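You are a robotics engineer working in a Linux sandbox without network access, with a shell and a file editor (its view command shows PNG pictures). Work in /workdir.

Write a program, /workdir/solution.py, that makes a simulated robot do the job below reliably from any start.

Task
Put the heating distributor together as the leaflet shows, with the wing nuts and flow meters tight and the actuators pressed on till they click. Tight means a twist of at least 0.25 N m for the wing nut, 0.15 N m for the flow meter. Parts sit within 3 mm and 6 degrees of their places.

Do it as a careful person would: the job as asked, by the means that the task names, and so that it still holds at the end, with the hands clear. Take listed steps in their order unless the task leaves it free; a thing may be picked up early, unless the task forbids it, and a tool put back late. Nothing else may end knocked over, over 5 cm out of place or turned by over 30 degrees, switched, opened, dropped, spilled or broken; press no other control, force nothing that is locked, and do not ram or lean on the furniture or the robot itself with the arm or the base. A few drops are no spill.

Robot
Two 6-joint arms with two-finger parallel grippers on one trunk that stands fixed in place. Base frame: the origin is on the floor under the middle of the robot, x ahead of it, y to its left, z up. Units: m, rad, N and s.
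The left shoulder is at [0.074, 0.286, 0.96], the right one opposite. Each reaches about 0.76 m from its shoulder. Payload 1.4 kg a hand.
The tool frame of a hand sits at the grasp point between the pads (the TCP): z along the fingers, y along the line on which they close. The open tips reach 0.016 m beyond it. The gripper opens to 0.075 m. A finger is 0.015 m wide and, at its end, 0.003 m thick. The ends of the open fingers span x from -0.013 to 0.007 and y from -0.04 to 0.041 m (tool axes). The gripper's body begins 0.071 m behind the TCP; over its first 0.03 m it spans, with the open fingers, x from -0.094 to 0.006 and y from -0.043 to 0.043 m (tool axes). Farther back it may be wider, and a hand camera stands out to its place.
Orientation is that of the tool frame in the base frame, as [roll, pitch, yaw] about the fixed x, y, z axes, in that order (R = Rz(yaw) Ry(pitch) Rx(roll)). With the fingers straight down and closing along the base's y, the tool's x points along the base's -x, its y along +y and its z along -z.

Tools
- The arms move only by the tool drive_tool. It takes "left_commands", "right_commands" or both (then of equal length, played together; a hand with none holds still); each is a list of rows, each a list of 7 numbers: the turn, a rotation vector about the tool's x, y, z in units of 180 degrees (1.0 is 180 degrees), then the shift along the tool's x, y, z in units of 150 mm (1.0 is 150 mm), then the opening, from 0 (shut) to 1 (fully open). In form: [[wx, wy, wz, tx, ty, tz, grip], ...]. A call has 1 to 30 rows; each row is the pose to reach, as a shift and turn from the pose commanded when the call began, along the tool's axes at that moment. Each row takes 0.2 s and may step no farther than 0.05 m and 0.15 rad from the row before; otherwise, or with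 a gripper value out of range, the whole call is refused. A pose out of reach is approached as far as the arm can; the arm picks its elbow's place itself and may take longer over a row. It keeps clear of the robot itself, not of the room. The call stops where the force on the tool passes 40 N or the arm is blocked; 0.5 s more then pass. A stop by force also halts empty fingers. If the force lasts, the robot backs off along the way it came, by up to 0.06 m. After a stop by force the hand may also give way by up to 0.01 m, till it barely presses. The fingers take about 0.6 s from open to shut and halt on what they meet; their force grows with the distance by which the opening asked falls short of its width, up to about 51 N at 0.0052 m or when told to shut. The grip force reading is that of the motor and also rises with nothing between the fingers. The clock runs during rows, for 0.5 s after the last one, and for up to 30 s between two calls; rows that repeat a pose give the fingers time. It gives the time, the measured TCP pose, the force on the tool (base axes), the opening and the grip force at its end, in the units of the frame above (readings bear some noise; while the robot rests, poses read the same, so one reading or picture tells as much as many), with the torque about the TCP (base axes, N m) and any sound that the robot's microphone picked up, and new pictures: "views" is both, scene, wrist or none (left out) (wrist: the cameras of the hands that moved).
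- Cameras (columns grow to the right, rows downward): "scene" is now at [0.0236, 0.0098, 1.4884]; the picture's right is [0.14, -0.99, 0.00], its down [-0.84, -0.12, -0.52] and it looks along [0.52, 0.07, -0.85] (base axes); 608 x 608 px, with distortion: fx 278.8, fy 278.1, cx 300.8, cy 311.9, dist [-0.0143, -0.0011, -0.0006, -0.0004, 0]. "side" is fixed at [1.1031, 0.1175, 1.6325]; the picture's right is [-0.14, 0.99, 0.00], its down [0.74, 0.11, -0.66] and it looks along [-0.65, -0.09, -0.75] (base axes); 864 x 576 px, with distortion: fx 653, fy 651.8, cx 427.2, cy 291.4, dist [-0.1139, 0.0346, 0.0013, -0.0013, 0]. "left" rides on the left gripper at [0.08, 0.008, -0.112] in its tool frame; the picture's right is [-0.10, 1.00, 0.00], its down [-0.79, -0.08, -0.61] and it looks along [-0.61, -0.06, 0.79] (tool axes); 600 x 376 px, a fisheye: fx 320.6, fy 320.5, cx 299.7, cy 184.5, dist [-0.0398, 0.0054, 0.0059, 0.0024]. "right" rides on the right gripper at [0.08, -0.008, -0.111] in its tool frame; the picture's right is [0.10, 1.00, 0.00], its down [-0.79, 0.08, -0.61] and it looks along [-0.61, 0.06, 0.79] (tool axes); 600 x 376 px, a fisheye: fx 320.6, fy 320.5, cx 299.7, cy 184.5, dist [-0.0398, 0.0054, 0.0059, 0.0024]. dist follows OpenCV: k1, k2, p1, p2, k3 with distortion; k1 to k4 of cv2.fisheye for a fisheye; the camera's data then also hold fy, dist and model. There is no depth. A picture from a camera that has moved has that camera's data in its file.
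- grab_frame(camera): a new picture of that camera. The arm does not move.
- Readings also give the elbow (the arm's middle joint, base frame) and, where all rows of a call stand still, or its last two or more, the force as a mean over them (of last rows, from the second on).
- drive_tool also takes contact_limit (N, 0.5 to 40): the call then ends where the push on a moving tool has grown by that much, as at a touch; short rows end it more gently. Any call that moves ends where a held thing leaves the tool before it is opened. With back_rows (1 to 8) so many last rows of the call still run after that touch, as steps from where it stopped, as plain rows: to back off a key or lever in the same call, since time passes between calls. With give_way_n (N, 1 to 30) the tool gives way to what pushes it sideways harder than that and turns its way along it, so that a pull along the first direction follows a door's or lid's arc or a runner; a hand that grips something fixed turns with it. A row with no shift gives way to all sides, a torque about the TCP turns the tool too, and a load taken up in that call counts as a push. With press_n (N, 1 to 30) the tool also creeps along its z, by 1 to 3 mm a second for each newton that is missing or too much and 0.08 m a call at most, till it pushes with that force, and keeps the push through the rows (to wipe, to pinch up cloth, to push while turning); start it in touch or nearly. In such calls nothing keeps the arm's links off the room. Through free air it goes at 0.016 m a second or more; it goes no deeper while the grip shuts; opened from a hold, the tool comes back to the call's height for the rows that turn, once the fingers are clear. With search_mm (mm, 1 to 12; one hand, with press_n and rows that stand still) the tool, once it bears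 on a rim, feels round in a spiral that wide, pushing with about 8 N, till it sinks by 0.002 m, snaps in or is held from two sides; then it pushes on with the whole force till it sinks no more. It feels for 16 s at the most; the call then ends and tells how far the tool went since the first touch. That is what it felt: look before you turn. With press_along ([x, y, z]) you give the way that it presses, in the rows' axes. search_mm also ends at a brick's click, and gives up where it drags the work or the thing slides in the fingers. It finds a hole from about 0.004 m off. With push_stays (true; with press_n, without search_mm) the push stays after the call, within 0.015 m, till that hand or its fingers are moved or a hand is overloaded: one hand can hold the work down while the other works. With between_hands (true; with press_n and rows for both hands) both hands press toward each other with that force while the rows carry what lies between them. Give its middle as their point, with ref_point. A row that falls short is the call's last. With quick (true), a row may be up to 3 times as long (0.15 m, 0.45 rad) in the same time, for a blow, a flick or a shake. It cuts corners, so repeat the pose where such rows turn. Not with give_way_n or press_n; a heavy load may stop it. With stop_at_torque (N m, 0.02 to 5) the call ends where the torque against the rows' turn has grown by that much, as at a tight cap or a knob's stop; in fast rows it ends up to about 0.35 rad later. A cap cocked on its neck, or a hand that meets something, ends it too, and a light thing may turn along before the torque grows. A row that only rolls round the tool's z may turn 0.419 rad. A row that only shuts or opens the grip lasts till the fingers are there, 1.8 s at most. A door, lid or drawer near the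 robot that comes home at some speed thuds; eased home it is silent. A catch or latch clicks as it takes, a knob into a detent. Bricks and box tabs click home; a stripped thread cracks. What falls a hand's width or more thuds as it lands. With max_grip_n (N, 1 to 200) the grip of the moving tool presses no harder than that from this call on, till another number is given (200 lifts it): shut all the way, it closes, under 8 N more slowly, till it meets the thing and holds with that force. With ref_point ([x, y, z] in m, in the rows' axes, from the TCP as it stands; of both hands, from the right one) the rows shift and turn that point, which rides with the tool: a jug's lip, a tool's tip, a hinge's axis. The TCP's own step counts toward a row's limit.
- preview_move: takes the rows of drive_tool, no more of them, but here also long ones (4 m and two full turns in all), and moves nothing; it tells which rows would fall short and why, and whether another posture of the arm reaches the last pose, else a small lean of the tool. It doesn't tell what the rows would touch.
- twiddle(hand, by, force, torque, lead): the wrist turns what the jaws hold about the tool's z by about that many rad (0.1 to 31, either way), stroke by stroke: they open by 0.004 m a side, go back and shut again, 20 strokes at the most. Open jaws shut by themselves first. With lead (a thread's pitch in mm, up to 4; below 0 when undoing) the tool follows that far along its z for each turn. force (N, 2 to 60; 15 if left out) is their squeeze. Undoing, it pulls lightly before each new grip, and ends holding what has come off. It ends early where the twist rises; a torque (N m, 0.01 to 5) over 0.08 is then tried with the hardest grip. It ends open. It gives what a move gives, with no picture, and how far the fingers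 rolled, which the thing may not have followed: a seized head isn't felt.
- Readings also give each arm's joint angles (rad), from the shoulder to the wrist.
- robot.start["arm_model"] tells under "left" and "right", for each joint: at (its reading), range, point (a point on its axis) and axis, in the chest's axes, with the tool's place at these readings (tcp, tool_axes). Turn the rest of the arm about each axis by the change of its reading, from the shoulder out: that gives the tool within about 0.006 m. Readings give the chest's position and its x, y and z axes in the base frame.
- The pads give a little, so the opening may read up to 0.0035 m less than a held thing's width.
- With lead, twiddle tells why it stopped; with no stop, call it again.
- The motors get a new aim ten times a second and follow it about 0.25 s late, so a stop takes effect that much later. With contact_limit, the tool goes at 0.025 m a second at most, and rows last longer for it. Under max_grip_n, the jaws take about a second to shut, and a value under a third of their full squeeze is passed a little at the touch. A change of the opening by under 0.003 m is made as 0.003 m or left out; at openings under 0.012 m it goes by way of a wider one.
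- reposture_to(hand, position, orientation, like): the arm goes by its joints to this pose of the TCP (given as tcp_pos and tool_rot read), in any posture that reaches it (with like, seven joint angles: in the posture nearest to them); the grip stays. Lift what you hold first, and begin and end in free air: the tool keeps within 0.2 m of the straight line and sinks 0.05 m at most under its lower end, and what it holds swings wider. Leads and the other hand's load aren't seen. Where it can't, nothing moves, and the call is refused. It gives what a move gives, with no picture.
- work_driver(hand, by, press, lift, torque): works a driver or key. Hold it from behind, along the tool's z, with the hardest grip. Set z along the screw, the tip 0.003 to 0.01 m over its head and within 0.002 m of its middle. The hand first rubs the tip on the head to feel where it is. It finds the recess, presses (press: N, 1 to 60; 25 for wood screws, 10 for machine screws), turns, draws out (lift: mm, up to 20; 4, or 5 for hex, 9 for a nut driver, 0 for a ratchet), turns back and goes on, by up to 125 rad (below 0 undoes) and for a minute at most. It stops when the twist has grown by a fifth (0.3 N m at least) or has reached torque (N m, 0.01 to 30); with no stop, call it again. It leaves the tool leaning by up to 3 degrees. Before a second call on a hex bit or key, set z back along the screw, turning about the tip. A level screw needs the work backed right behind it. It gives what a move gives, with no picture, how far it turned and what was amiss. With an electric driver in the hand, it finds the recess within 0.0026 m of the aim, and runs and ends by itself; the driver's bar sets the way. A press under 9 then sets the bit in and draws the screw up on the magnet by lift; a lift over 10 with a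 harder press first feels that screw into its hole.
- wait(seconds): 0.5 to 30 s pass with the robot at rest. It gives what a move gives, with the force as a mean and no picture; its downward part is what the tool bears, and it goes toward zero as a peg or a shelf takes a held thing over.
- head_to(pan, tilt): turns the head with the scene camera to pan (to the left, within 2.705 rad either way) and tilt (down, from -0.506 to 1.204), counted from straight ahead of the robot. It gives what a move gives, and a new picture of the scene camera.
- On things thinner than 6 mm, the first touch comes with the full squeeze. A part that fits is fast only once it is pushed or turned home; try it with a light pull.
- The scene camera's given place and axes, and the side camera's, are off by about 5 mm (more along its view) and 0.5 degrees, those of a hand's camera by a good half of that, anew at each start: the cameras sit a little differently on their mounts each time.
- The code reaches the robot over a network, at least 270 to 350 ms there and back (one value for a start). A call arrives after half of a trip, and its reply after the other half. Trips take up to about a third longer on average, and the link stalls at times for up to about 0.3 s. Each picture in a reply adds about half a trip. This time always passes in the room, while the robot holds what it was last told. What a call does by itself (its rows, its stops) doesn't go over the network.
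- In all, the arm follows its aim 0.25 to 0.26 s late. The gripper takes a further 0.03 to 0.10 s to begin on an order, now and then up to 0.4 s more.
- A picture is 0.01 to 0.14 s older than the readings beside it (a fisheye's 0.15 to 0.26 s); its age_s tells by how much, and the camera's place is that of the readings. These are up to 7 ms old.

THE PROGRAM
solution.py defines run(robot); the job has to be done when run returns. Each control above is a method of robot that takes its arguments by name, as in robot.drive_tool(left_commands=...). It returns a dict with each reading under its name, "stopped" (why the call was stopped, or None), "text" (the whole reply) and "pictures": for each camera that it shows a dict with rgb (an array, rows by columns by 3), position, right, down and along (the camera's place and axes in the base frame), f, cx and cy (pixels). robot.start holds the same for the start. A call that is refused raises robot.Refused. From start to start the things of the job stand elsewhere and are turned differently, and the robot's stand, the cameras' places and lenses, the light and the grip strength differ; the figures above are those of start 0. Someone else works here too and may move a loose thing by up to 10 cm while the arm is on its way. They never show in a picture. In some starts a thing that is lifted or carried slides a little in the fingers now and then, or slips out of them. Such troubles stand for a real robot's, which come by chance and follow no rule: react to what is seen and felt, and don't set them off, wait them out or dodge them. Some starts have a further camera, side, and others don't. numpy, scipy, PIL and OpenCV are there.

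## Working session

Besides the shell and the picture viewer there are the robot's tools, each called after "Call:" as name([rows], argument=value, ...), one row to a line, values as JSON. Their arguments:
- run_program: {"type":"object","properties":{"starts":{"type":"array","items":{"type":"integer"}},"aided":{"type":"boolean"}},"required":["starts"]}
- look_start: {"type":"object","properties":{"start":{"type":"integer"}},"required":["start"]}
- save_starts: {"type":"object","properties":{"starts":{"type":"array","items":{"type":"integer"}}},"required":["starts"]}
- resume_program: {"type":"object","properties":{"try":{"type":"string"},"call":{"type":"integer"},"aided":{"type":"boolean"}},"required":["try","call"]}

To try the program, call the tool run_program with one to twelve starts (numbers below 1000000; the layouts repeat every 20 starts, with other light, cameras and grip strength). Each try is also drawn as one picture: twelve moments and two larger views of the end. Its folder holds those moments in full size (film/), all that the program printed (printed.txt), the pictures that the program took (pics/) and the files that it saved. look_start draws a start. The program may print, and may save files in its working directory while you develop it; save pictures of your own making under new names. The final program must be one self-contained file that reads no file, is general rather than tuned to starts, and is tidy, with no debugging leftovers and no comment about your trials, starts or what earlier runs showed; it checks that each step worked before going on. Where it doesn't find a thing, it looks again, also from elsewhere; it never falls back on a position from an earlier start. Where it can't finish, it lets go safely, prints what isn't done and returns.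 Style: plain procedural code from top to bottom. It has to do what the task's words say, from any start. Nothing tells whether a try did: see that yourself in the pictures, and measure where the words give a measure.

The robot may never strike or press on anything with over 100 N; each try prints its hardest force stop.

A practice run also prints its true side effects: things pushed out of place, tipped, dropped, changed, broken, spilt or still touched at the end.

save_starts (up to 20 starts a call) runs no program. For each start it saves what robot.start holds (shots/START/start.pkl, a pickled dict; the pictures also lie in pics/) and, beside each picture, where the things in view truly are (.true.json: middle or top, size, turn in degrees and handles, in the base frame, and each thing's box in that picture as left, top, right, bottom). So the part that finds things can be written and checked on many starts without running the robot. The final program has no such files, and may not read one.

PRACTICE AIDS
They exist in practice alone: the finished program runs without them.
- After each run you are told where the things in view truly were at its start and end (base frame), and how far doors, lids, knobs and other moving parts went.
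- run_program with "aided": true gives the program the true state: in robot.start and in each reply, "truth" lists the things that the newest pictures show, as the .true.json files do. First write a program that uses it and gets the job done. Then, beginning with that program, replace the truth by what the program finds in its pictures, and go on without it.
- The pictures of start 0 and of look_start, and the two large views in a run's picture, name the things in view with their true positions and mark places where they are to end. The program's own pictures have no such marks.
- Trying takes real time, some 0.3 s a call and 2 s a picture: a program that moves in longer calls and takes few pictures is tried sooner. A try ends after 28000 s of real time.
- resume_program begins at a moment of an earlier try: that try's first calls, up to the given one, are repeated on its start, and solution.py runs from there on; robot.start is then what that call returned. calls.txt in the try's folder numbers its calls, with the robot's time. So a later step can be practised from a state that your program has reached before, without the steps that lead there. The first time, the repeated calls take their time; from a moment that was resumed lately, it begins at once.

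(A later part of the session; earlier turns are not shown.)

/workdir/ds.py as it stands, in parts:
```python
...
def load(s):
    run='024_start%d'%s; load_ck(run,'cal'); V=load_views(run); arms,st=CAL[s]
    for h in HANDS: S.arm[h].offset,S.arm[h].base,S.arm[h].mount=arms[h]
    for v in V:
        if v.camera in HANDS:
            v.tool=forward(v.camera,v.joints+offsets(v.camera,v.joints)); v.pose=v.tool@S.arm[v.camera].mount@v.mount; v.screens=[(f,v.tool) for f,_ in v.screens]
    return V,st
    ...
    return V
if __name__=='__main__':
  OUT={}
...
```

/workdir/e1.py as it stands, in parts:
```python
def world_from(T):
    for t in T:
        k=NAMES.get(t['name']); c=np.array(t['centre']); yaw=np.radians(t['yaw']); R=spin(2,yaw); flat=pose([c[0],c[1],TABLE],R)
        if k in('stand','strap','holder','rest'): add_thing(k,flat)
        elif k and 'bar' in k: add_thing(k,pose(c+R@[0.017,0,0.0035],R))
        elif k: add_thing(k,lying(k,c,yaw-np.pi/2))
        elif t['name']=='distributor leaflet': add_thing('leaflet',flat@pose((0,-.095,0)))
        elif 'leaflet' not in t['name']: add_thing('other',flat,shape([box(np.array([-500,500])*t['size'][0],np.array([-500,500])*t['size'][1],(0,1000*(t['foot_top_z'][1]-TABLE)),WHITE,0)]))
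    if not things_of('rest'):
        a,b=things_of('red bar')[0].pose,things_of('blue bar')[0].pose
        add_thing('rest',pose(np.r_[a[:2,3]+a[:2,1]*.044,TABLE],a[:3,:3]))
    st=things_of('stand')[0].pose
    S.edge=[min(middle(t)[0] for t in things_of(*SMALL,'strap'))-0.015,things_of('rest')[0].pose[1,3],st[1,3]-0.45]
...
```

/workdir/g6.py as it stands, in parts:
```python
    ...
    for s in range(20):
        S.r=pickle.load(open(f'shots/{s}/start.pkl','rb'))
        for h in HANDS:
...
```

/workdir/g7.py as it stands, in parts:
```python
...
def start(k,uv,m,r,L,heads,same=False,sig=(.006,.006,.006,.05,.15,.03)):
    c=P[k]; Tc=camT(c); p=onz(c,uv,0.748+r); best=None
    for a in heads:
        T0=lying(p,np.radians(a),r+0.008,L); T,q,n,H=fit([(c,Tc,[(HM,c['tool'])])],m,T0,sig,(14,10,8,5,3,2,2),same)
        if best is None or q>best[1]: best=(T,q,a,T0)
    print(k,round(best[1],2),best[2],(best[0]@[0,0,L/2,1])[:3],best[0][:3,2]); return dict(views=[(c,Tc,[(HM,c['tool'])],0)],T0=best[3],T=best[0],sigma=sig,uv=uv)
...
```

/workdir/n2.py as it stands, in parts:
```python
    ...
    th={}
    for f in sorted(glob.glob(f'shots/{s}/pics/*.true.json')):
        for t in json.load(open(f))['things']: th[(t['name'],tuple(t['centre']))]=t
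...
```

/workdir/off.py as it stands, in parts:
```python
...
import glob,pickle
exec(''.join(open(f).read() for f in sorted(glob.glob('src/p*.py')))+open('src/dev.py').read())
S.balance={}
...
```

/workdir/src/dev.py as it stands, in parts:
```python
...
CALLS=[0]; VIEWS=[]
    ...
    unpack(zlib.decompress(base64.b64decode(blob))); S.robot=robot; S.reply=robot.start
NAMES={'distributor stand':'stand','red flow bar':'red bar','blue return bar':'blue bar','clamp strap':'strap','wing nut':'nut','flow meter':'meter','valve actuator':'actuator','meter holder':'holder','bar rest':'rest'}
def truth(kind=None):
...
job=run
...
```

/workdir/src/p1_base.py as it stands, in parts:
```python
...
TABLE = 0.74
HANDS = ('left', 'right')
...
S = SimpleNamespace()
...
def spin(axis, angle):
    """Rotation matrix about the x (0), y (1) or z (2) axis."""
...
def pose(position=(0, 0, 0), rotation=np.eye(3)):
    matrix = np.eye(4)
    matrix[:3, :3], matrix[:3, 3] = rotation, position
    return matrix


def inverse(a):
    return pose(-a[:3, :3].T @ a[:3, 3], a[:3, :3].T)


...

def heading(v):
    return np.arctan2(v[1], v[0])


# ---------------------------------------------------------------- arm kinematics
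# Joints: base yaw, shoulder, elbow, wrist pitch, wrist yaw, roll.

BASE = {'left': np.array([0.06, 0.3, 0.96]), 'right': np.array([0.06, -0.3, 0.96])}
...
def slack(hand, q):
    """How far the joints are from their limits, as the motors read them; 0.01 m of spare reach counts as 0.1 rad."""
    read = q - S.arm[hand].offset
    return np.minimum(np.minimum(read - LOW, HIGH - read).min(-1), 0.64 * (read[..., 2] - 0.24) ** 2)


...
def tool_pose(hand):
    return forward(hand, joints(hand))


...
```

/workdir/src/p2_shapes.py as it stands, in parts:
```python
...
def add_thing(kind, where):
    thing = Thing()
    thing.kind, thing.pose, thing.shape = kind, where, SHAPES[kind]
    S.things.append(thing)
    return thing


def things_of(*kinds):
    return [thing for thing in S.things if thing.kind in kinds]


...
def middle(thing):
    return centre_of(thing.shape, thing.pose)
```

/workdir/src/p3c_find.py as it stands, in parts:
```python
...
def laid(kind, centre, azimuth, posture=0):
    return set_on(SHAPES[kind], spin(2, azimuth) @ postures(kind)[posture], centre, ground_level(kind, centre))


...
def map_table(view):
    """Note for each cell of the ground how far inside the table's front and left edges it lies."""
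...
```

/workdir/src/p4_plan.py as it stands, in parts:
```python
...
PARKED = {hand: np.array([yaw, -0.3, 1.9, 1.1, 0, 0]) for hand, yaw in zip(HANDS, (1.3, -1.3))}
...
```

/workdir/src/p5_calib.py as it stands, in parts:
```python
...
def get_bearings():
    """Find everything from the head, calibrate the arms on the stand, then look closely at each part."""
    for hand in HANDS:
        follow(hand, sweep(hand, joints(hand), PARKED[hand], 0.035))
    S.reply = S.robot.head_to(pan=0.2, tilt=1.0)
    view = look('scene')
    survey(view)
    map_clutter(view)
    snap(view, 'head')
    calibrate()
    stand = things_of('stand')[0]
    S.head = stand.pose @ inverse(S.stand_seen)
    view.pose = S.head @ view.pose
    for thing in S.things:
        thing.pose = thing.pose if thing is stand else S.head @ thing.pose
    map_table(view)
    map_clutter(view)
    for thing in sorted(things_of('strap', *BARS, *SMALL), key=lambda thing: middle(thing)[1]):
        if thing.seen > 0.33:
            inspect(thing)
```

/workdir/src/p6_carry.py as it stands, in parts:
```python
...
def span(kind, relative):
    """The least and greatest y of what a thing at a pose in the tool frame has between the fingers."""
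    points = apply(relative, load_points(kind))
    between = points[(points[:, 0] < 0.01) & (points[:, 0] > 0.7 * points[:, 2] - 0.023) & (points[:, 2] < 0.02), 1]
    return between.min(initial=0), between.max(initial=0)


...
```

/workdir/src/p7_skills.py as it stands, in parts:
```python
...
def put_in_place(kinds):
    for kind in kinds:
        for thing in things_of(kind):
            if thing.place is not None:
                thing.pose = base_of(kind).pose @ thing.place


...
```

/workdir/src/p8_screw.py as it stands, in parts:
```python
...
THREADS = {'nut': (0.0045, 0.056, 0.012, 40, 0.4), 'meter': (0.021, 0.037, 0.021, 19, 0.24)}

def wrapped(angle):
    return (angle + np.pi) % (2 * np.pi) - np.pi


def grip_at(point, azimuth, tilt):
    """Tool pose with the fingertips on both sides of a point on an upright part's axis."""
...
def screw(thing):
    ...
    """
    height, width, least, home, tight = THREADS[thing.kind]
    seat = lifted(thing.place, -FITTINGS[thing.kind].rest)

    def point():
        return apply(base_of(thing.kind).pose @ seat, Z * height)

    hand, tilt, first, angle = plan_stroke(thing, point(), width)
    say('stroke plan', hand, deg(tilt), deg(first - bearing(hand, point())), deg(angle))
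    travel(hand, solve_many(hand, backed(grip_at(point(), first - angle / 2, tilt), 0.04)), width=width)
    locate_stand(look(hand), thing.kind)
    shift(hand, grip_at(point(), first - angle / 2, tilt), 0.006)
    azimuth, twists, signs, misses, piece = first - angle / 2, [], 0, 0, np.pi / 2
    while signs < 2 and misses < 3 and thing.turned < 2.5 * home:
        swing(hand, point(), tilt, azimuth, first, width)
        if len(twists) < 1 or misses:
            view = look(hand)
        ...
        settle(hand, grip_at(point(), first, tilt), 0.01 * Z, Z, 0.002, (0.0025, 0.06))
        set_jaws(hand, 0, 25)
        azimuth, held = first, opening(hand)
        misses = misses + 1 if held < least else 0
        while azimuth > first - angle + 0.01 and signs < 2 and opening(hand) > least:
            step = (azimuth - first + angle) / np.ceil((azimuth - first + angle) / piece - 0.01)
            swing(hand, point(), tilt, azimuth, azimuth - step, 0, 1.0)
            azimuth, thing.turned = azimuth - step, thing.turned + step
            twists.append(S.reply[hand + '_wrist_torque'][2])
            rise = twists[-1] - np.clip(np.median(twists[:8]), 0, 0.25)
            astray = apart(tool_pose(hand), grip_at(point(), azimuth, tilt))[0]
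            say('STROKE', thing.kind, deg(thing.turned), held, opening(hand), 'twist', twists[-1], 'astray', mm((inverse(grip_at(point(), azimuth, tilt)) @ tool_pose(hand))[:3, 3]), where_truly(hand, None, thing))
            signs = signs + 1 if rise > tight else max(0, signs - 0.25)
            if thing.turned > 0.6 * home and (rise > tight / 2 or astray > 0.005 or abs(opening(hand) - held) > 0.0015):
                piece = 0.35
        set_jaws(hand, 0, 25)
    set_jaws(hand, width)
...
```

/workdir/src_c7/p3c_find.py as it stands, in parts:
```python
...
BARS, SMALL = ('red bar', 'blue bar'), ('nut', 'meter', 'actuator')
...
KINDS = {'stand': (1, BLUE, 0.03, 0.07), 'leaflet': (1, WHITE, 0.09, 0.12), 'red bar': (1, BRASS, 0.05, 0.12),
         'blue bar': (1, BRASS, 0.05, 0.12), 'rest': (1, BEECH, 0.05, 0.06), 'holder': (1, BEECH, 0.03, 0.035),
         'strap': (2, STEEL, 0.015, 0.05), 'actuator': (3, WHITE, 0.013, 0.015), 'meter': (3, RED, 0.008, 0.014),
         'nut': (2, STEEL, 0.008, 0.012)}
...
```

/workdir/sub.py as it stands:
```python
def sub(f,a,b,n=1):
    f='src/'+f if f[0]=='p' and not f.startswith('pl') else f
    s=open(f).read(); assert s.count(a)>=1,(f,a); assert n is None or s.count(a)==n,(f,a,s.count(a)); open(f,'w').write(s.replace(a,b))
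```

```bash
cd /workdir; python3 - <<'E'
from sub import sub
sub('p1_base.py','''def heading(v):
    return np.arctan2(v[1], v[0])
''','''def heading(v):
    return np.arctan2(v[1], v[0])


def levelled(where):
    return pose(np.r_[where[:2, 3], TABLE], spin(2, heading(where[:3, 0])))
''')
sub('p8_screw.py','''def wrapped(angle):
    return (angle + np.pi) % (2 * np.pi) - np.pi


''','')
sub('p5_calib.py','''    S.reply = S.robot.head_to(pan=0.2, tilt=1.0)
''','''    S.reply, S.things, S.head = S.robot.head_to(pan=0.2, tilt=1.0), [], np.eye(4)
''')
E
grep -n wrapped src/*.py
cat > kin.py <<'E'
"""kinematic harness: kin.py LAYOUTS"""
from off import *
import json
def tr(s):
    th={}
    for f in sorted(glob.glob(f'shots/{s}/pics/*.true.json')):
        for t in json.load(open(f))['things']: th[(t['name'],tuple(t['centre']))]=t
    return list(th.values())
Q={}; W={}; V=[0]
def say(*a):
    if V[0] or a[0] in('plan','SETBACK','drag','aside','stroke plan','HIT'): print('  [%d %.0fs]'%(CALLS[0],time.process_time()-T0[0]),*a,flush=True)
T0=[0]
def snap(*a): pass
def joints(h): return Q[h].copy()
def opening(h): return W[h]
def take_over(h): pass
def near(t): return ''
def force(h): return '',''
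real_look=look
def look(c):
    CALLS[0]+=1; return SimpleNamespace(camera=c)
def track(v,t): return True
def locate(v,t): t.seen=.2; return True
def observe(*a): pass
def locate_stand(v,k): put_in_place(FITTINGS)
def locate_load(v): a=S.arm[v.camera]; a.load.pose=tool_pose(v.camera)@a.hold
def check_place(h,t): pass
def set_jaws(h,width,force=200):
    CALLS[0]+=1; S.arm[h].width=width; T=inverse(tool_pose(h)); w=width
    if width<W[h]+1e-6 and W[h]>0:
        if S.arm[h].load: w=W[h]
        else:
          for t in things_of('strap',*BARS,*SMALL):
            if np.linalg.norm(middle(t)-tool_pose(h)[:3,3])<.1:
                if t.place is not None: 
                    if t.kind in THREADS and not t.done: w=max(w,.02 if t.kind=='nut' else .026)
                    continue
                lo,hi=span(t.kind,T@t.pose)
                if hi-lo<W[h]+.001 and np.linalg.norm(t.pose[:2,3]-tool_pose(h)[:2,3])<(.1 if t.kind not in SMALL else .06) and t is PICK[0]: w=max(w,PICK[1])
    W[h]=w
PICK=[None,0]; real_pick=pick
def pick(plan,t):
    PICK[:]=t,plan.grasp.width; real_pick(plan,t); PICK[0]=None
def follow(h,path,width=None,free=True,push=0.,pushing=False):
    CALLS[0]+=1+len(path)//30
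    if width is not None and abs(width-S.arm[h].width)>.001: set_jaws(h,width); CALLS[0]-=1
    m=min(slack(h,q) for q in path)
    if m<.0: say('HIT','limit',round(m,3),[f.name for f in traceback.extract_stack()[-5:-1]])
    Q[h]=np.array(path[-1]); S.snapped|=np.max(push)>20
    tight=any(t.kind in THREADS and not t.done and t.turned>THREADS[t.kind][3] for t in S.things)
    S.reply[h+'_wrist_torque']=[0,0,.08+.6*tight]
    return True
def world(s):
    st=pickle.load(open(f'shots/{s}/start.pkl','rb'))
    robot=SimpleNamespace(start=st,Refused=KeyError,grab_frame=lambda camera:st)
    begin(robot); CALLS[0]=0; T0[0]=time.process_time()
    for h in HANDS: Q[h]=PARKED[h].copy(); W[h]=.075
    map_table(real_look('scene')); S.clutter=np.ones_like(S.table); S.bare=S.clutter
    T=tr(s)
    for t in T:
        k=NAMES.get(t['name']); c=np.array(t['centre']); yaw=np.radians(t['yaw']); R=spin(2,yaw); flat=pose([c[0],c[1],TABLE],R)
        if k in('stand','strap','holder','rest'): add_thing(k,flat)
        elif t['name']=='distributor leaflet': add_thing('leaflet',flat@pose((0,-.095,0)))
    if not things_of('rest'):
        t=[t for t in T if t['name']=='red flow bar'][0]; R=spin(2,np.radians(t['yaw'])); add_thing('rest',levelled(pose(t['centre']+R@[.017,.044,0],R)))
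    for t in T:
        k=NAMES.get(t['name']); c=np.array(t['centre']); yaw=np.radians(t['yaw'])
        if k in BARS: add_thing(k,laid(k,c,yaw,0 if t['tilt']<45 else SIDE[0]))
        elif k in SMALL: add_thing(k,laid(k,c,yaw-np.pi/2))
    for t in S.things: t.seen=.2
SIDE=[1]
def get_bearings(): pass
if __name__=='__main__':
    V[0]='v' in sys.argv
    for s in [int(a) for a in sys.argv[1:] if a!='v']:
        world(s); print('layout',s,{k:len(things_of(k)) for k in KINDS if len(things_of(k))!=KINDS[k][0]})
        b=begin; begin=lambda r:None
        try: job(S.robot)
        except Exception: print(traceback.format_exc()[-900:])
        begin=b; print('  end',CALLS[0],'calls %.0f s'%(time.process_time()-T0[0]),flush=True)
E
export OMP_NUM_THREADS=1; timeout 500 python3 kin.py 13 2>&1 | cut -c1-220 | tail -50
```

```text
Traceback (most recent call last):
  File "/workdir/kin.py", line 76, in <module>
    world(s); print('layout',s,{k:len(things_of(k)) for k in KINDS if len(things_of(k))!=KINDS[k][0]})
    ~~~~~^^^
  File "/workdir/kin.py", line 56, in world
    begin(robot); CALLS[0]=0; T0[0]=time.process_time()
    ~~~~~^^^^^^^
  File "<string>", line 191, in begin
  File "<string>", line 227, in take_over
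AttributeError: 'types.SimpleNamespace' object has no attribute 'reposture_to'
```

```bash
cd /workdir; sed -i 's/^from off import \*/exec(open("off.py").read())/' kin.py; python3 - <<'E'
s=open('/workdir/off.py').read()
s=s.replace("exec(''.join(open(f).read() for f in sorted(glob.glob('src/p*.py')))+open('src/dev.py').read())","for _f in sorted(glob.glob('src/p*.py'))+['src/dev.py']: exec(compile(open(_f).read(),_f,'exec'))")
open('/workdir/off.py','w').write(s)
E
export OMP_NUM_THREADS=1; timeout 500 python3 kin.py 13 2>&1 | cut -c1-220 | tail -50
```

```text
layout 13 {'leaflet': 0, 'holder': 0}
  [0 3s] plan red bar left 1  0.034 20/58 -> 20/58 [0.5679 0.2118 0.807 ] 5.5
  [18 4s] plan blue bar left 1  0.034 30/68 -> 30/68 [0.4581 0.2042 0.807 ] 6.1
  [36 4s] plan strap left 1  0.022 10/48 -> 10/48 [0.5057 0.3127 0.8135] 4.1
  [54 4s] plan strap left 1  0.022 20/58 -> 20/58 [0.5203 0.1033 0.8135] 4.2
  [72 7s] plan nut left 2  0.041 50/88 -> 26/12 [0.34   0.1774 0.742 ] 9.2
  [88 8s] plan nut left 1  0.016 15/53 -> 15/53 [0.5057 0.3127 0.8375] 4.1
  [104 9s] stroke plan left 0.0 90.0 180.0
  [180 10s] plan nut left 3  0.041 0/38 -> 0/38 [ 0.3792 -0.0147  0.7483] 14.1
  [200 12s] plan nut left 2  0.041 35/4 -> 41/78 [ 0.3687 -0.0177  0.742 ] 8.8
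  [222 12s] plan nut left 1  0.016 35/4 -> 35/4 [0.5203 0.1033 0.8375] 4.1
  [241 13s] stroke plan left 24.0 80.0 160.0
  [326 13s] plan meter left 1  0.026 35/4 -> 55/93 [0.5679 0.2118 0.83  ] 8.9
  [347 14s] stroke plan left 40.0 75.0 150.0
  [397 15s] plan meter right 2  0.026 30/68 -> 30/68 [0.34   0.148  0.7531] 13.7
  [417 16s] plan meter left 1  0.026 35/4 -> 55/93 [0.5644 0.2617 0.83  ] 8.9
  [439 18s] stroke plan left 16.0 55.0 110.0
  [500 19s] plan meter right 2  0.026 30/68 -> 30/68 [ 0.3977 -0.004   0.7531] 13.5
  [517 19s] plan meter left 1  0.026 35/4 -> 55/93 [0.5714 0.162  0.83  ] 8.9
  [542 20s] stroke plan left 40.0 70.0 75.0
  [616 21s] plan actuator right 2  0.04 0/38 -> 0/38 [ 0.4731 -0.1627  0.7601] 8.5
  [634 21s] plan actuator left 1  0.04 55/93 -> 35/4 [0.4581 0.2042 0.825 ] 4.0
  [662 23s] plan actuator right 2  0.04 45/83 -> 45/8 [ 0.43 -0.02  0.74] 8.3
  [679 23s] plan actuator left 1  0.04 15/53 -> 15/53 [0.4546 0.254  0.825 ] 4.0
  [707 24s] plan actuator right 2  0.04 55/93 -> 35/4 [ 0.43 -0.02  0.74] 8.9
  [725 25s] plan actuator left 1  0.04 15/53 -> 15/53 [0.4616 0.1543 0.825 ] 4.0
  end 755 calls 25 s
```

```bash
cd /workdir; python3 - <<'E'
import json,glob,collections
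c=collections.Counter()
for s in range(20):
  seen={}
  for f in sorted(glob.glob(f'shots/{s}/pics/*.true.json')):
    for t in json.load(open(f))['things']: seen[t['name'],tuple(t['centre'])]=t
  c.update(k[0] for k in seen)
print(c)
import pickle,numpy as np
H=pickle.load(open('d2.pkl','rb'))
for s in H:
    d={k:P for k,P in H[s][1]}
    print(s,d['stand'][:2,3].round(3),np.degrees(np.arctan2(d['stand'][1,0],d['stand'][0,0])).round(),(d['leaflet'][:2,3]-d['stand'][:2,3]).round(3),np.degrees(np.arctan2(d['leaflet'][1,0],d['leaflet'][0,0])).round(),(d['holder'][:2,3]-d['stand'][:2,3]).round(3))
E
```

```text
Counter({'flow meter': 60, 'valve actuator': 60, 'thumb screw': 49, 'clamp strap': 40, 'wing nut': 40, 'distributor stand': 20, 'red flow bar': 20, 'blue return bar': 20, 'meter holder': 7, 'bar rest': 4})
100 [0.542 0.062] -90.0 [0.182 0.002] -90.0 [-0.045 -0.29 ]
102 [0.55  0.204] 98.0 [ 0.131 -0.036] -99.0 [-0.056 -0.335]
104 [0.565 0.158] 179.0 [ 0.129 -0.004] -91.0 [-0.071 -0.287]
107 [0.62  0.108] -79.0 [0.149 0.01 ] -90.0 [-0.023 -0.288]
108 [ 0.574 -0.011] -95.0 [0.195 0.027] -90.0 [ 0.007 -0.27 ]
110 [0.494 0.244] -89.0 [ 0.168 -0.045] -85.0 [-0.048 -0.326]
112 [0.498 0.141] 1.0 [0.163 0.086] -95.0 [-0.052 -0.222]
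115 [0.594 0.157] -107.0 [ 0.155 -0.062] -90.0 [-0.067 -0.329]
116 [0.641 0.132] 84.0 [ 0.134 -0.019] -90.0 [-0.098 -0.315]
119 [0.592 0.109] -90.0 [0.181 0.005] -90.0 [-0.044 -0.288]
```

```bash
cd /workdir; python3 - <<'E'
from sub import sub
sub('kin.py',"""    for t in S.things: t.seen=.2
""","""    st=things_of('stand')[0].pose; H=pickle.load(open('d2.pkl','rb'))
    if s+100 in H:
        d=dict(H[s+100][1]); S.table=H[s+100][0]
        add_thing('leaflet',d['leaflet'])
        if not things_of('holder'): add_thing('holder',d['holder'])
    else: add_thing('leaflet',pose(st[:3,3]+[.15,0,0],spin(2,-np.pi/2)))
    for t in S.things: t.seen=.2
""")
E
export OMP_NUM_THREADS=1; (timeout 560 python3 kin.py 0 2 4 6 8 10 12 14 16 18 > t1.txt 2>&1 &  timeout 560 python3 kin.py 1 3 5 7 9 11 15 17 19 > t2.txt 2>&1; wait); cat t1.txt t2.txt | grep -v -e 'plan [a-z ]* 1  ' -e 'plan [a-z ]* 2  ' -e 'stroke plan' | cut -c1-150
```

```text
layout 0 {}
g, where)]
                                                          ~~~~~~~^^^^^^^^^^^^^^^^^^^^
  File "src/p6_carry.py", line 80, in pinches
    for k in np.argsort([cost for cost, _ in options] + reach_cost(hand, np.array([tool for _, tool in options]), 0.04)):
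                                                        ~~~~~~~~~~^^^^^^^^^^^^^^^^^^^^^^^^^^^^^^^^^^^^^^^^^^^^^^^^^^^^^
  File "src/p6_carry.py", line 93, in reach_cost
    margin = np.minimum(slack(hand, solve_many(hand, tools)), slack(hand, solve_many(hand, lifted(tools, 0.035))))
                                    ~~~~~~~~~~^^^^^^^^^^^^^
  File "src/p1_base.py", line 139, in solve_many
    tools = inverse(S.arm[hand].base) @ tools
            ~~~~~~~~~~~~~~~~~~~~~~~~~~^~~~~~~
ValueError: matmul: Input operand 1 has a mismatch in its core dimension 0, with gufunc signature (n?,k),(k,m?)->(n?,m?) (size 0 is different from 4)

  end 0 calls 4 s
layout 2 {}
g, where)]
                                                          ~~~~~~~^^^^^^^^^^^^^^^^^^^^
  File "src/p6_carry.py", line 80, in pinches
    for k in np.argsort([cost for cost, _ in options] + reach_cost(hand, np.array([tool for _, tool in options]), 0.04)):
                                                        ~~~~~~~~~~^^^^^^^^^^^^^^^^^^^^^^^^^^^^^^^^^^^^^^^^^^^^^^^^^^^^^
  File "src/p6_carry.py", line 93, in reach_cost
    margin = np.minimum(slack(hand, solve_many(hand, tools)), slack(hand, solve_many(hand, lifted(tools, 0.035))))
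                                    ~~~~~~~~~~^^^^^^^^^^^^^
  File "src/p1_base.py", line 139, in solve_many
    tools = inverse(S.arm[hand].base) @ tools
            ~~~~~~~~~~~~~~~~~~~~~~~~~~^~~~~~~
ValueError: matmul: Input operand 1 has a mismatch in its core dimension 0, with gufunc signature (n?,k),(k,m?)->(n?,m?) (size 0 is different from 4)

  end 19 calls 3 s
layout 4 {}
  [7 6s] SETBACK the fingers missed the red bar
  [17 7s] SETBACK the fingers missed the red bar
  [27 7s] SETBACK the fingers missed the red bar
  [37 7s] SETBACK the fingers missed the red bar
  [47 8s] SETBACK the fingers missed the red bar
  [57 8s] SETBACK the fingers missed the red bar
  [67 9s] SETBACK the fingers missed the red bar
  [77 9s] SETBACK the fingers missed the red bar
  [87 10s] SETBACK the fingers missed the red bar
  [97 10s] SETBACK the fingers missed the red bar
  [107 11s] SETBACK the fingers missed the red bar
g, where)]
                                                          ~~~~~~~^^^^^^^^^^^^^^^^^^^^
  File "src/p6_carry.py", line 80, in pinches
    for k in np.argsort([cost for cost, _ in options] + reach_cost(hand, np.array([tool for _, tool in options]), 0.04)):
                                                        ~~~~~~~~~~^^^^^^^^^^^^^^^^^^^^^^^^^^^^^^^^^^^^^^^^^^^^^^^^^^^^^
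  File "src/p6_carry.py", line 93, in reach_cost
    margin = np.minimum(slack(hand, solve_many(hand, tools)), slack(hand, solve_many(hand, lifted(tools, 0.035))))
                                    ~~~~~~~~~~^^^^^^^^^^^^^
  File "src/p1_base.py", line 139, in solve_many
    tools = inverse(S.arm[hand].base) @ tools
            ~~~~~~~~~~~~~~~~~~~~~~~~~~^~~~~~~
ValueError: matmul: Input operand 1 has a mismatch in its core dimension 0, with gufunc signature (n?,k),(k,m?)->(n?,m?) (size 0 is different from 4)

  end 110 calls 12 s
layout 6 {'holder': 0}
g, where)]
                                                          ~~~~~~~^^^^^^^^^^^^^^^^^^^^
  File "src/p6_carry.py", line 80, in pinches
    for k in np.argsort([cost for cost, _ in options] + reach_cost(hand, np.array([tool for _, tool in options]), 0.04)):
                                                        ~~~~~~~~~~^^^^^^^^^^^^^^^^^^^^^^^^^^^^^^^^^^^^^^^^^^^^^^^^^^^^^
  File "src/p6_carry.py", line 93, in reach_cost
    margin = np.minimum(slack(hand, solve_many(hand, tools)), slack(hand, solve_many(hand, lifted(tools, 0.035))))
                                    ~~~~~~~~~~^^^^^^^^^^^^^
  File "src/p1_base.py", line 139, in solve_many
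    tools = inverse(S.arm[hand].base) @ tools
            ~~~~~~~~~~~~~~~~~~~~~~~~~~^~~~~~~
ValueError: matmul: Input operand 1 has a mismatch in its core dimension 0, with gufunc signature (n?,k),(k,m?)->(n?,m?) (size 0 is different from 4)

  end 0 calls 3 s
layout 8 {}
g, where)]
                                                          ~~~~~~~^^^^^^^^^^^^^^^^^^^^
  File "src/p6_carry.py", line 80, in pinches
    for k in np.argsort([cost for cost, _ in options] + reach_cost(hand, np.array([tool for _, tool in options]), 0.04)):
                                                        ~~~~~~~~~~^^^^^^^^^^^^^^^^^^^^^^^^^^^^^^^^^^^^^^^^^^^^^^^^^^^^^
  File "src/p6_carry.py", line 93, in reach_cost
    margin = np.minimum(slack(hand, solve_many(hand, tools)), slack(hand, solve_many(hand, lifted(tools, 0.035))))
                                    ~~~~~~~~~~^^^^^^^^^^^^^
  File "src/p1_base.py", line 139, in solve_many
    tools = inverse(S.arm[hand].base) @ tools
            ~~~~~~~~~~~~~~~~~~~~~~~~~~^~~~~~~
ValueError: matmul: Input operand 1 has a mismatch in its core dimension 0, with gufunc signature (n?,k),(k,m?)->(n?,m?) (size 0 is different from 4)

  end 0 calls 4 s
layout 10 {}
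  [0 5s] aside actuator left True [ 0.5427 -0.0731  0.7601]
  [203 11s] drag nut right 54.0 [-52. -30.   0.]
  [213 12s] aside meter left False [ 0.356  -0.1123  0.7531]
  [233 14s] drag nut right 36.0 [-58.  -15.5   0. ]
  [242 16s] plan nut right 3 rough 0.02 20/58 -> 20/58 [0.3492 0.0653 0.7483] 21.8
, in persevere
    return step()
  File "src/p9_job.py", line 154, in <lambda>
    persevere(lambda: fit_one(kind), 12)
                      ~~~~~~~^^^^^^
  File "src/p9_job.py", line 137, in fit_one
    put_on(kind)
    ~~~~~~^^^^^^
  File "src/p9_job.py", line 95, in put_on
    hand, seat = fetch(kind)
                 ~~~~~^^^^^^
  File "src/p9_job.py", line 85, in fetch
    pick(plan, thing)
    ~~~~^^^^^^^^^^^^^
  File "/workdir/kin.py", line 43, in pick
    PICK[:]=t,plan.grasp.width; real_pick(plan,t); PICK[0]=None
                                ~~~~~~~~~^^^^^^^^
  File "src/p7_skills.py", line 92, in pick
    stages = [(0.018, 0.002), (0, 0.001)] + [(0, 0.0006)] * (thing.kind == 'nut' and grasp.width > 0.03)
                                            ~~~~~~~~~~~~~~^~~~~~~~~~~~~~~~~~~~~~~~~~~~~~~~~~~~~~~~~~~~~~
TypeError: can't multiply sequence by non-int of type 'numpy.bool'

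  end 242 calls 16 s
layout 12 {}
  [25 6s] SETBACK the fingers missed the blue bar
  [35 7s] SETBACK the fingers missed the blue bar
  [45 7s] SETBACK the fingers missed the blue bar
  [55 8s] SETBACK the fingers missed the blue bar
g, where)]
                                                          ~~~~~~~^^^^^^^^^^^^^^^^^^^^
  File "src/p6_carry.py", line 80, in pinches
    for k in np.argsort([cost for cost, _ in options] + reach_cost(hand, np.array([tool for _, tool in options]), 0.04)):
                                                        ~~~~~~~~~~^^^^^^^^^^^^^^^^^^^^^^^^^^^^^^^^^^^^^^^^^^^^^^^^^^^^^
  File "src/p6_carry.py", line 93, in reach_cost
    margin = np.minimum(slack(hand, solve_many(hand, tools)), slack(hand, solve_many(hand, lifted(tools, 0.035))))
                                    ~~~~~~~~~~^^^^^^^^^^^^^
  File "src/p1_base.py", line 139, in solve_many
    tools = inverse(S.arm[hand].base) @ tools
            ~~~~~~~~~~~~~~~~~~~~~~~~~~^~~~~~~
ValueError: matmul: Input operand 1 has a mismatch in its core dimension 0, with gufunc signature (n?,k),(k,m?)->(n?,m?) (size 0 is different from 4)

  end 58 calls 8 s
layout 14 {'holder': 0}
  end 762 calls 20 s
layout 16 {}
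g, where)]
                                                          ~~~~~~~^^^^^^^^^^^^^^^^^^^^
  File "src/p6_carry.py", line 80, in pinches
    for k in np.argsort([cost for cost, _ in options] + reach_cost(hand, np.array([tool for _, tool in options]), 0.04)):
                                                        ~~~~~~~~~~^^^^^^^^^^^^^^^^^^^^^^^^^^^^^^^^^^^^^^^^^^^^^^^^^^^^^
  File "src/p6_carry.py", line 93, in reach_cost
    margin = np.minimum(slack(hand, solve_many(hand, tools)), slack(hand, solve_many(hand, lifted(tools, 0.035))))
                                    ~~~~~~~~~~^^^^^^^^^^^^^
  File "src/p1_base.py", line 139, in solve_many
    tools = inverse(S.arm[hand].base) @ tools
            ~~~~~~~~~~~~~~~~~~~~~~~~~~^~~~~~~
ValueError: matmul: Input operand 1 has a mismatch in its core dimension 0, with gufunc signature (n?,k),(k,m?)->(n?,m?) (size 0 is different from 4)

  end 0 calls 1 s
layout 18 {'holder': 0}
g, where)]
                                                          ~~~~~~~^^^^^^^^^^^^^^^^^^^^
  File "src/p6_carry.py", line 80, in pinches
    for k in np.argsort([cost for cost, _ in options] + reach_cost(hand, np.array([tool for _, tool in options]), 0.04)):
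                                                        ~~~~~~~~~~^^^^^^^^^^^^^^^^^^^^^^^^^^^^^^^^^^^^^^^^^^^^^^^^^^^^^
  File "src/p6_carry.py", line 93, in reach_cost
    margin = np.minimum(slack(hand, solve_many(hand, tools)), slack(hand, solve_many(hand, lifted(tools, 0.035))))
                                    ~~~~~~~~~~^^^^^^^^^^^^^
  File "src/p1_base.py", line 139, in solve_many
    tools = inverse(S.arm[hand].base) @ tools
            ~~~~~~~~~~~~~~~~~~~~~~~~~~^~~~~~~
ValueError: matmul: Input operand 1 has a mismatch in its core dimension 0, with gufunc signature (n?,k),(k,m?)->(n?,m?) (size 0 is different from 4)

  end 0 calls 1 s
layout 1 {'holder': 0}
  [46 5s] SETBACK the fingers missed the blue bar
  [56 5s] SETBACK the fingers missed the blue bar
g, where)]
                                                          ~~~~~~~^^^^^^^^^^^^^^^^^^^^
  File "src/p6_carry.py", line 80, in pinches
    for k in np.argsort([cost for cost, _ in options] + reach_cost(hand, np.array([tool for _, tool in options]), 0.04)):
                                                        ~~~~~~~~~~^^^^^^^^^^^^^^^^^^^^^^^^^^^^^^^^^^^^^^^^^^^^^^^^^^^^^
  File "src/p6_carry.py", line 93, in reach_cost
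    margin = np.minimum(slack(hand, solve_many(hand, tools)), slack(hand, solve_many(hand, lifted(tools, 0.035))))
                                    ~~~~~~~~~~^^^^^^^^^^^^^
  File "src/p1_base.py", line 139, in solve_many
    tools = inverse(S.arm[hand].base) @ tools
            ~~~~~~~~~~~~~~~~~~~~~~~~~~^~~~~~~
ValueError: matmul: Input operand 1 has a mismatch in its core dimension 0, with gufunc signature (n?,k),(k,m?)->(n?,m?) (size 0 is different from 4)

  end 59 calls 6 s
layout 3 {'holder': 0}
  [507 17s] plan meter right 2 rough 0.06 50/88 -> 50/88 [ 0.384  -0.1277  0.7531] 22.0
  [690 23s] plan actuator right 2 rough 0.04 55/93 -> 55/93 [ 0.6062 -0.06    0.7601] 15.0
  end 736 calls 25 s
layout 5 {}
  [0 7s] aside strap left False [0.28 0.54 0.74]
  [41 8s] SETBACK the fingers missed the blue bar
  [51 8s] SETBACK the fingers missed the blue bar
  [61 9s] SETBACK the fingers missed the blue bar
  [71 9s] SETBACK the fingers missed the blue bar
g, where)]
                                                          ~~~~~~~^^^^^^^^^^^^^^^^^^^^
  File "src/p6_carry.py", line 80, in pinches
    for k in np.argsort([cost for cost, _ in options] + reach_cost(hand, np.array([tool for _, tool in options]), 0.04)):
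                                                        ~~~~~~~~~~^^^^^^^^^^^^^^^^^^^^^^^^^^^^^^^^^^^^^^^^^^^^^^^^^^^^^
  File "src/p6_carry.py", line 93, in reach_cost
    margin = np.minimum(slack(hand, solve_many(hand, tools)), slack(hand, solve_many(hand, lifted(tools, 0.035))))
                                    ~~~~~~~~~~^^^^^^^^^^^^^
  File "src/p1_base.py", line 139, in solve_many
    tools = inverse(S.arm[hand].base) @ tools
            ~~~~~~~~~~~~~~~~~~~~~~~~~~^~~~~~~
ValueError: matmul: Input operand 1 has a mismatch in its core dimension 0, with gufunc signature (n?,k),(k,m?)->(n?,m?) (size 0 is different from 4)

  end 74 calls 10 s
layout 7 {}
g, where)]
                                                          ~~~~~~~^^^^^^^^^^^^^^^^^^^^
  File "src/p6_carry.py", line 80, in pinches
    for k in np.argsort([cost for cost, _ in options] + reach_cost(hand, np.array([tool for _, tool in options]), 0.04)):
                                                        ~~~~~~~~~~^^^^^^^^^^^^^^^^^^^^^^^^^^^^^^^^^^^^^^^^^^^^^^^^^^^^^
  File "src/p6_carry.py", line 93, in reach_cost
    margin = np.minimum(slack(hand, solve_many(hand, tools)), slack(hand, solve_many(hand, lifted(tools, 0.035))))
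                                    ~~~~~~~~~~^^^^^^^^^^^^^
  File "src/p1_base.py", line 139, in solve_many
    tools = inverse(S.arm[hand].base) @ tools
            ~~~~~~~~~~~~~~~~~~~~~~~~~~^~~~~~~
ValueError: matmul: Input operand 1 has a mismatch in its core dimension 0, with gufunc signature (n?,k),(k,m?)->(n?,m?) (size 0 is different from 4)

  end 0 calls 4 s
layout 9 {}
  [0 5s] aside meter left True [0.324  0.2477 0.7531]
g, where)]
                                                          ~~~~~~~^^^^^^^^^^^^^^^^^^^^
  File "src/p6_carry.py", line 80, in pinches
    for k in np.argsort([cost for cost, _ in options] + reach_cost(hand, np.array([tool for _, tool in options]), 0.04)):
                                                        ~~~~~~~~~~^^^^^^^^^^^^^^^^^^^^^^^^^^^^^^^^^^^^^^^^^^^^^^^^^^^^^
  File "src/p6_carry.py", line 93, in reach_cost
    margin = np.minimum(slack(hand, solve_many(hand, tools)), slack(hand, solve_many(hand, lifted(tools, 0.035))))
                                    ~~~~~~~~~~^^^^^^^^^^^^^
  File "src/p1_base.py", line 139, in solve_many
    tools = inverse(S.arm[hand].base) @ tools
            ~~~~~~~~~~~~~~~~~~~~~~~~~~^~~~~~~
ValueError: matmul: Input operand 1 has a mismatch in its core dimension 0, with gufunc signature (n?,k),(k,m?)->(n?,m?) (size 0 is different from 4)

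  end 16 calls 6 s
layout 11 {'holder': 0}
g, where)]
                                                          ~~~~~~~^^^^^^^^^^^^^^^^^^^^
  File "src/p6_carry.py", line 80, in pinches
    for k in np.argsort([cost for cost, _ in options] + reach_cost(hand, np.array([tool for _, tool in options]), 0.04)):
                                                        ~~~~~~~~~~^^^^^^^^^^^^^^^^^^^^^^^^^^^^^^^^^^^^^^^^^^^^^^^^^^^^^
  File "src/p6_carry.py", line 93, in reach_cost
    margin = np.minimum(slack(hand, solve_many(hand, tools)), slack(hand, solve_many(hand, lifted(tools, 0.035))))
                                    ~~~~~~~~~~^^^^^^^^^^^^^
  File "src/p1_base.py", line 139, in solve_many
    tools = inverse(S.arm[hand].base) @ tools
            ~~~~~~~~~~~~~~~~~~~~~~~~~~^~~~~~~
ValueError: matmul: Input operand 1 has a mismatch in its core dimension 0, with gufunc signature (n?,k),(k,m?)->(n?,m?) (size 0 is different from 4)

  end 35 calls 3 s
layout 15 {}
g, where)]
                                                          ~~~~~~~^^^^^^^^^^^^^^^^^^^^
  File "src/p6_carry.py", line 80, in pinches
    for k in np.argsort([cost for cost, _ in options] + reach_cost(hand, np.array([tool for _, tool in options]), 0.04)):
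                                                        ~~~~~~~~~~^^^^^^^^^^^^^^^^^^^^^^^^^^^^^^^^^^^^^^^^^^^^^^^^^^^^^
  File "src/p6_carry.py", line 93, in reach_cost
    margin = np.minimum(slack(hand, solve_many(hand, tools)), slack(hand, solve_many(hand, lifted(tools, 0.035))))
                                    ~~~~~~~~~~^^^^^^^^^^^^^
  File "src/p1_base.py", line 139, in solve_many
    tools = inverse(S.arm[hand].base) @ tools
            ~~~~~~~~~~~~~~~~~~~~~~~~~~^~~~~~~
ValueError: matmul: Input operand 1 has a mismatch in its core dimension 0, with gufunc signature (n?,k),(k,m?)->(n?,m?) (size 0 is different from 4)

  end 0 calls 2 s
layout 17 {'holder': 0}
  [0 5s] aside nut right False [ 0.3977 -0.0987  0.742 ]
  [506 16s] plan meter right 2 rough 0.064 45/83 -> 45/83 [ 0.4277 -0.004   0.7531] 19.6
  [722 23s] plan actuator right 2 rough 0.053 30/68 -> 30/68 [ 0.5727 -0.1131  0.7601] 14.9
  end 767 calls 24 s
layout 19 {}
g, where)]
                                                          ~~~~~~~^^^^^^^^^^^^^^^^^^^^
  File "src/p6_carry.py", line 80, in pinches
    for k in np.argsort([cost for cost, _ in options] + reach_cost(hand, np.array([tool for _, tool in options]), 0.04)):
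                                                        ~~~~~~~~~~^^^^^^^^^^^^^^^^^^^^^^^^^^^^^^^^^^^^^^^^^^^^^^^^^^^^^
  File "src/p6_carry.py", line 93, in reach_cost
    margin = np.minimum(slack(hand, solve_many(hand, tools)), slack(hand, solve_many(hand, lifted(tools, 0.035))))
                                    ~~~~~~~~~~^^^^^^^^^^^^^
  File "src/p1_base.py", line 139, in solve_many
    tools = inverse(S.arm[hand].base) @ tools
            ~~~~~~~~~~~~~~~~~~~~~~~~~~^~~~~~~
ValueError: matmul: Input operand 1 has a mismatch in its core dimension 0, with gufunc signature (n?,k),(k,m?)->(n?,m?) (size 0 is different from 4)

  end 0 calls 4 s
```

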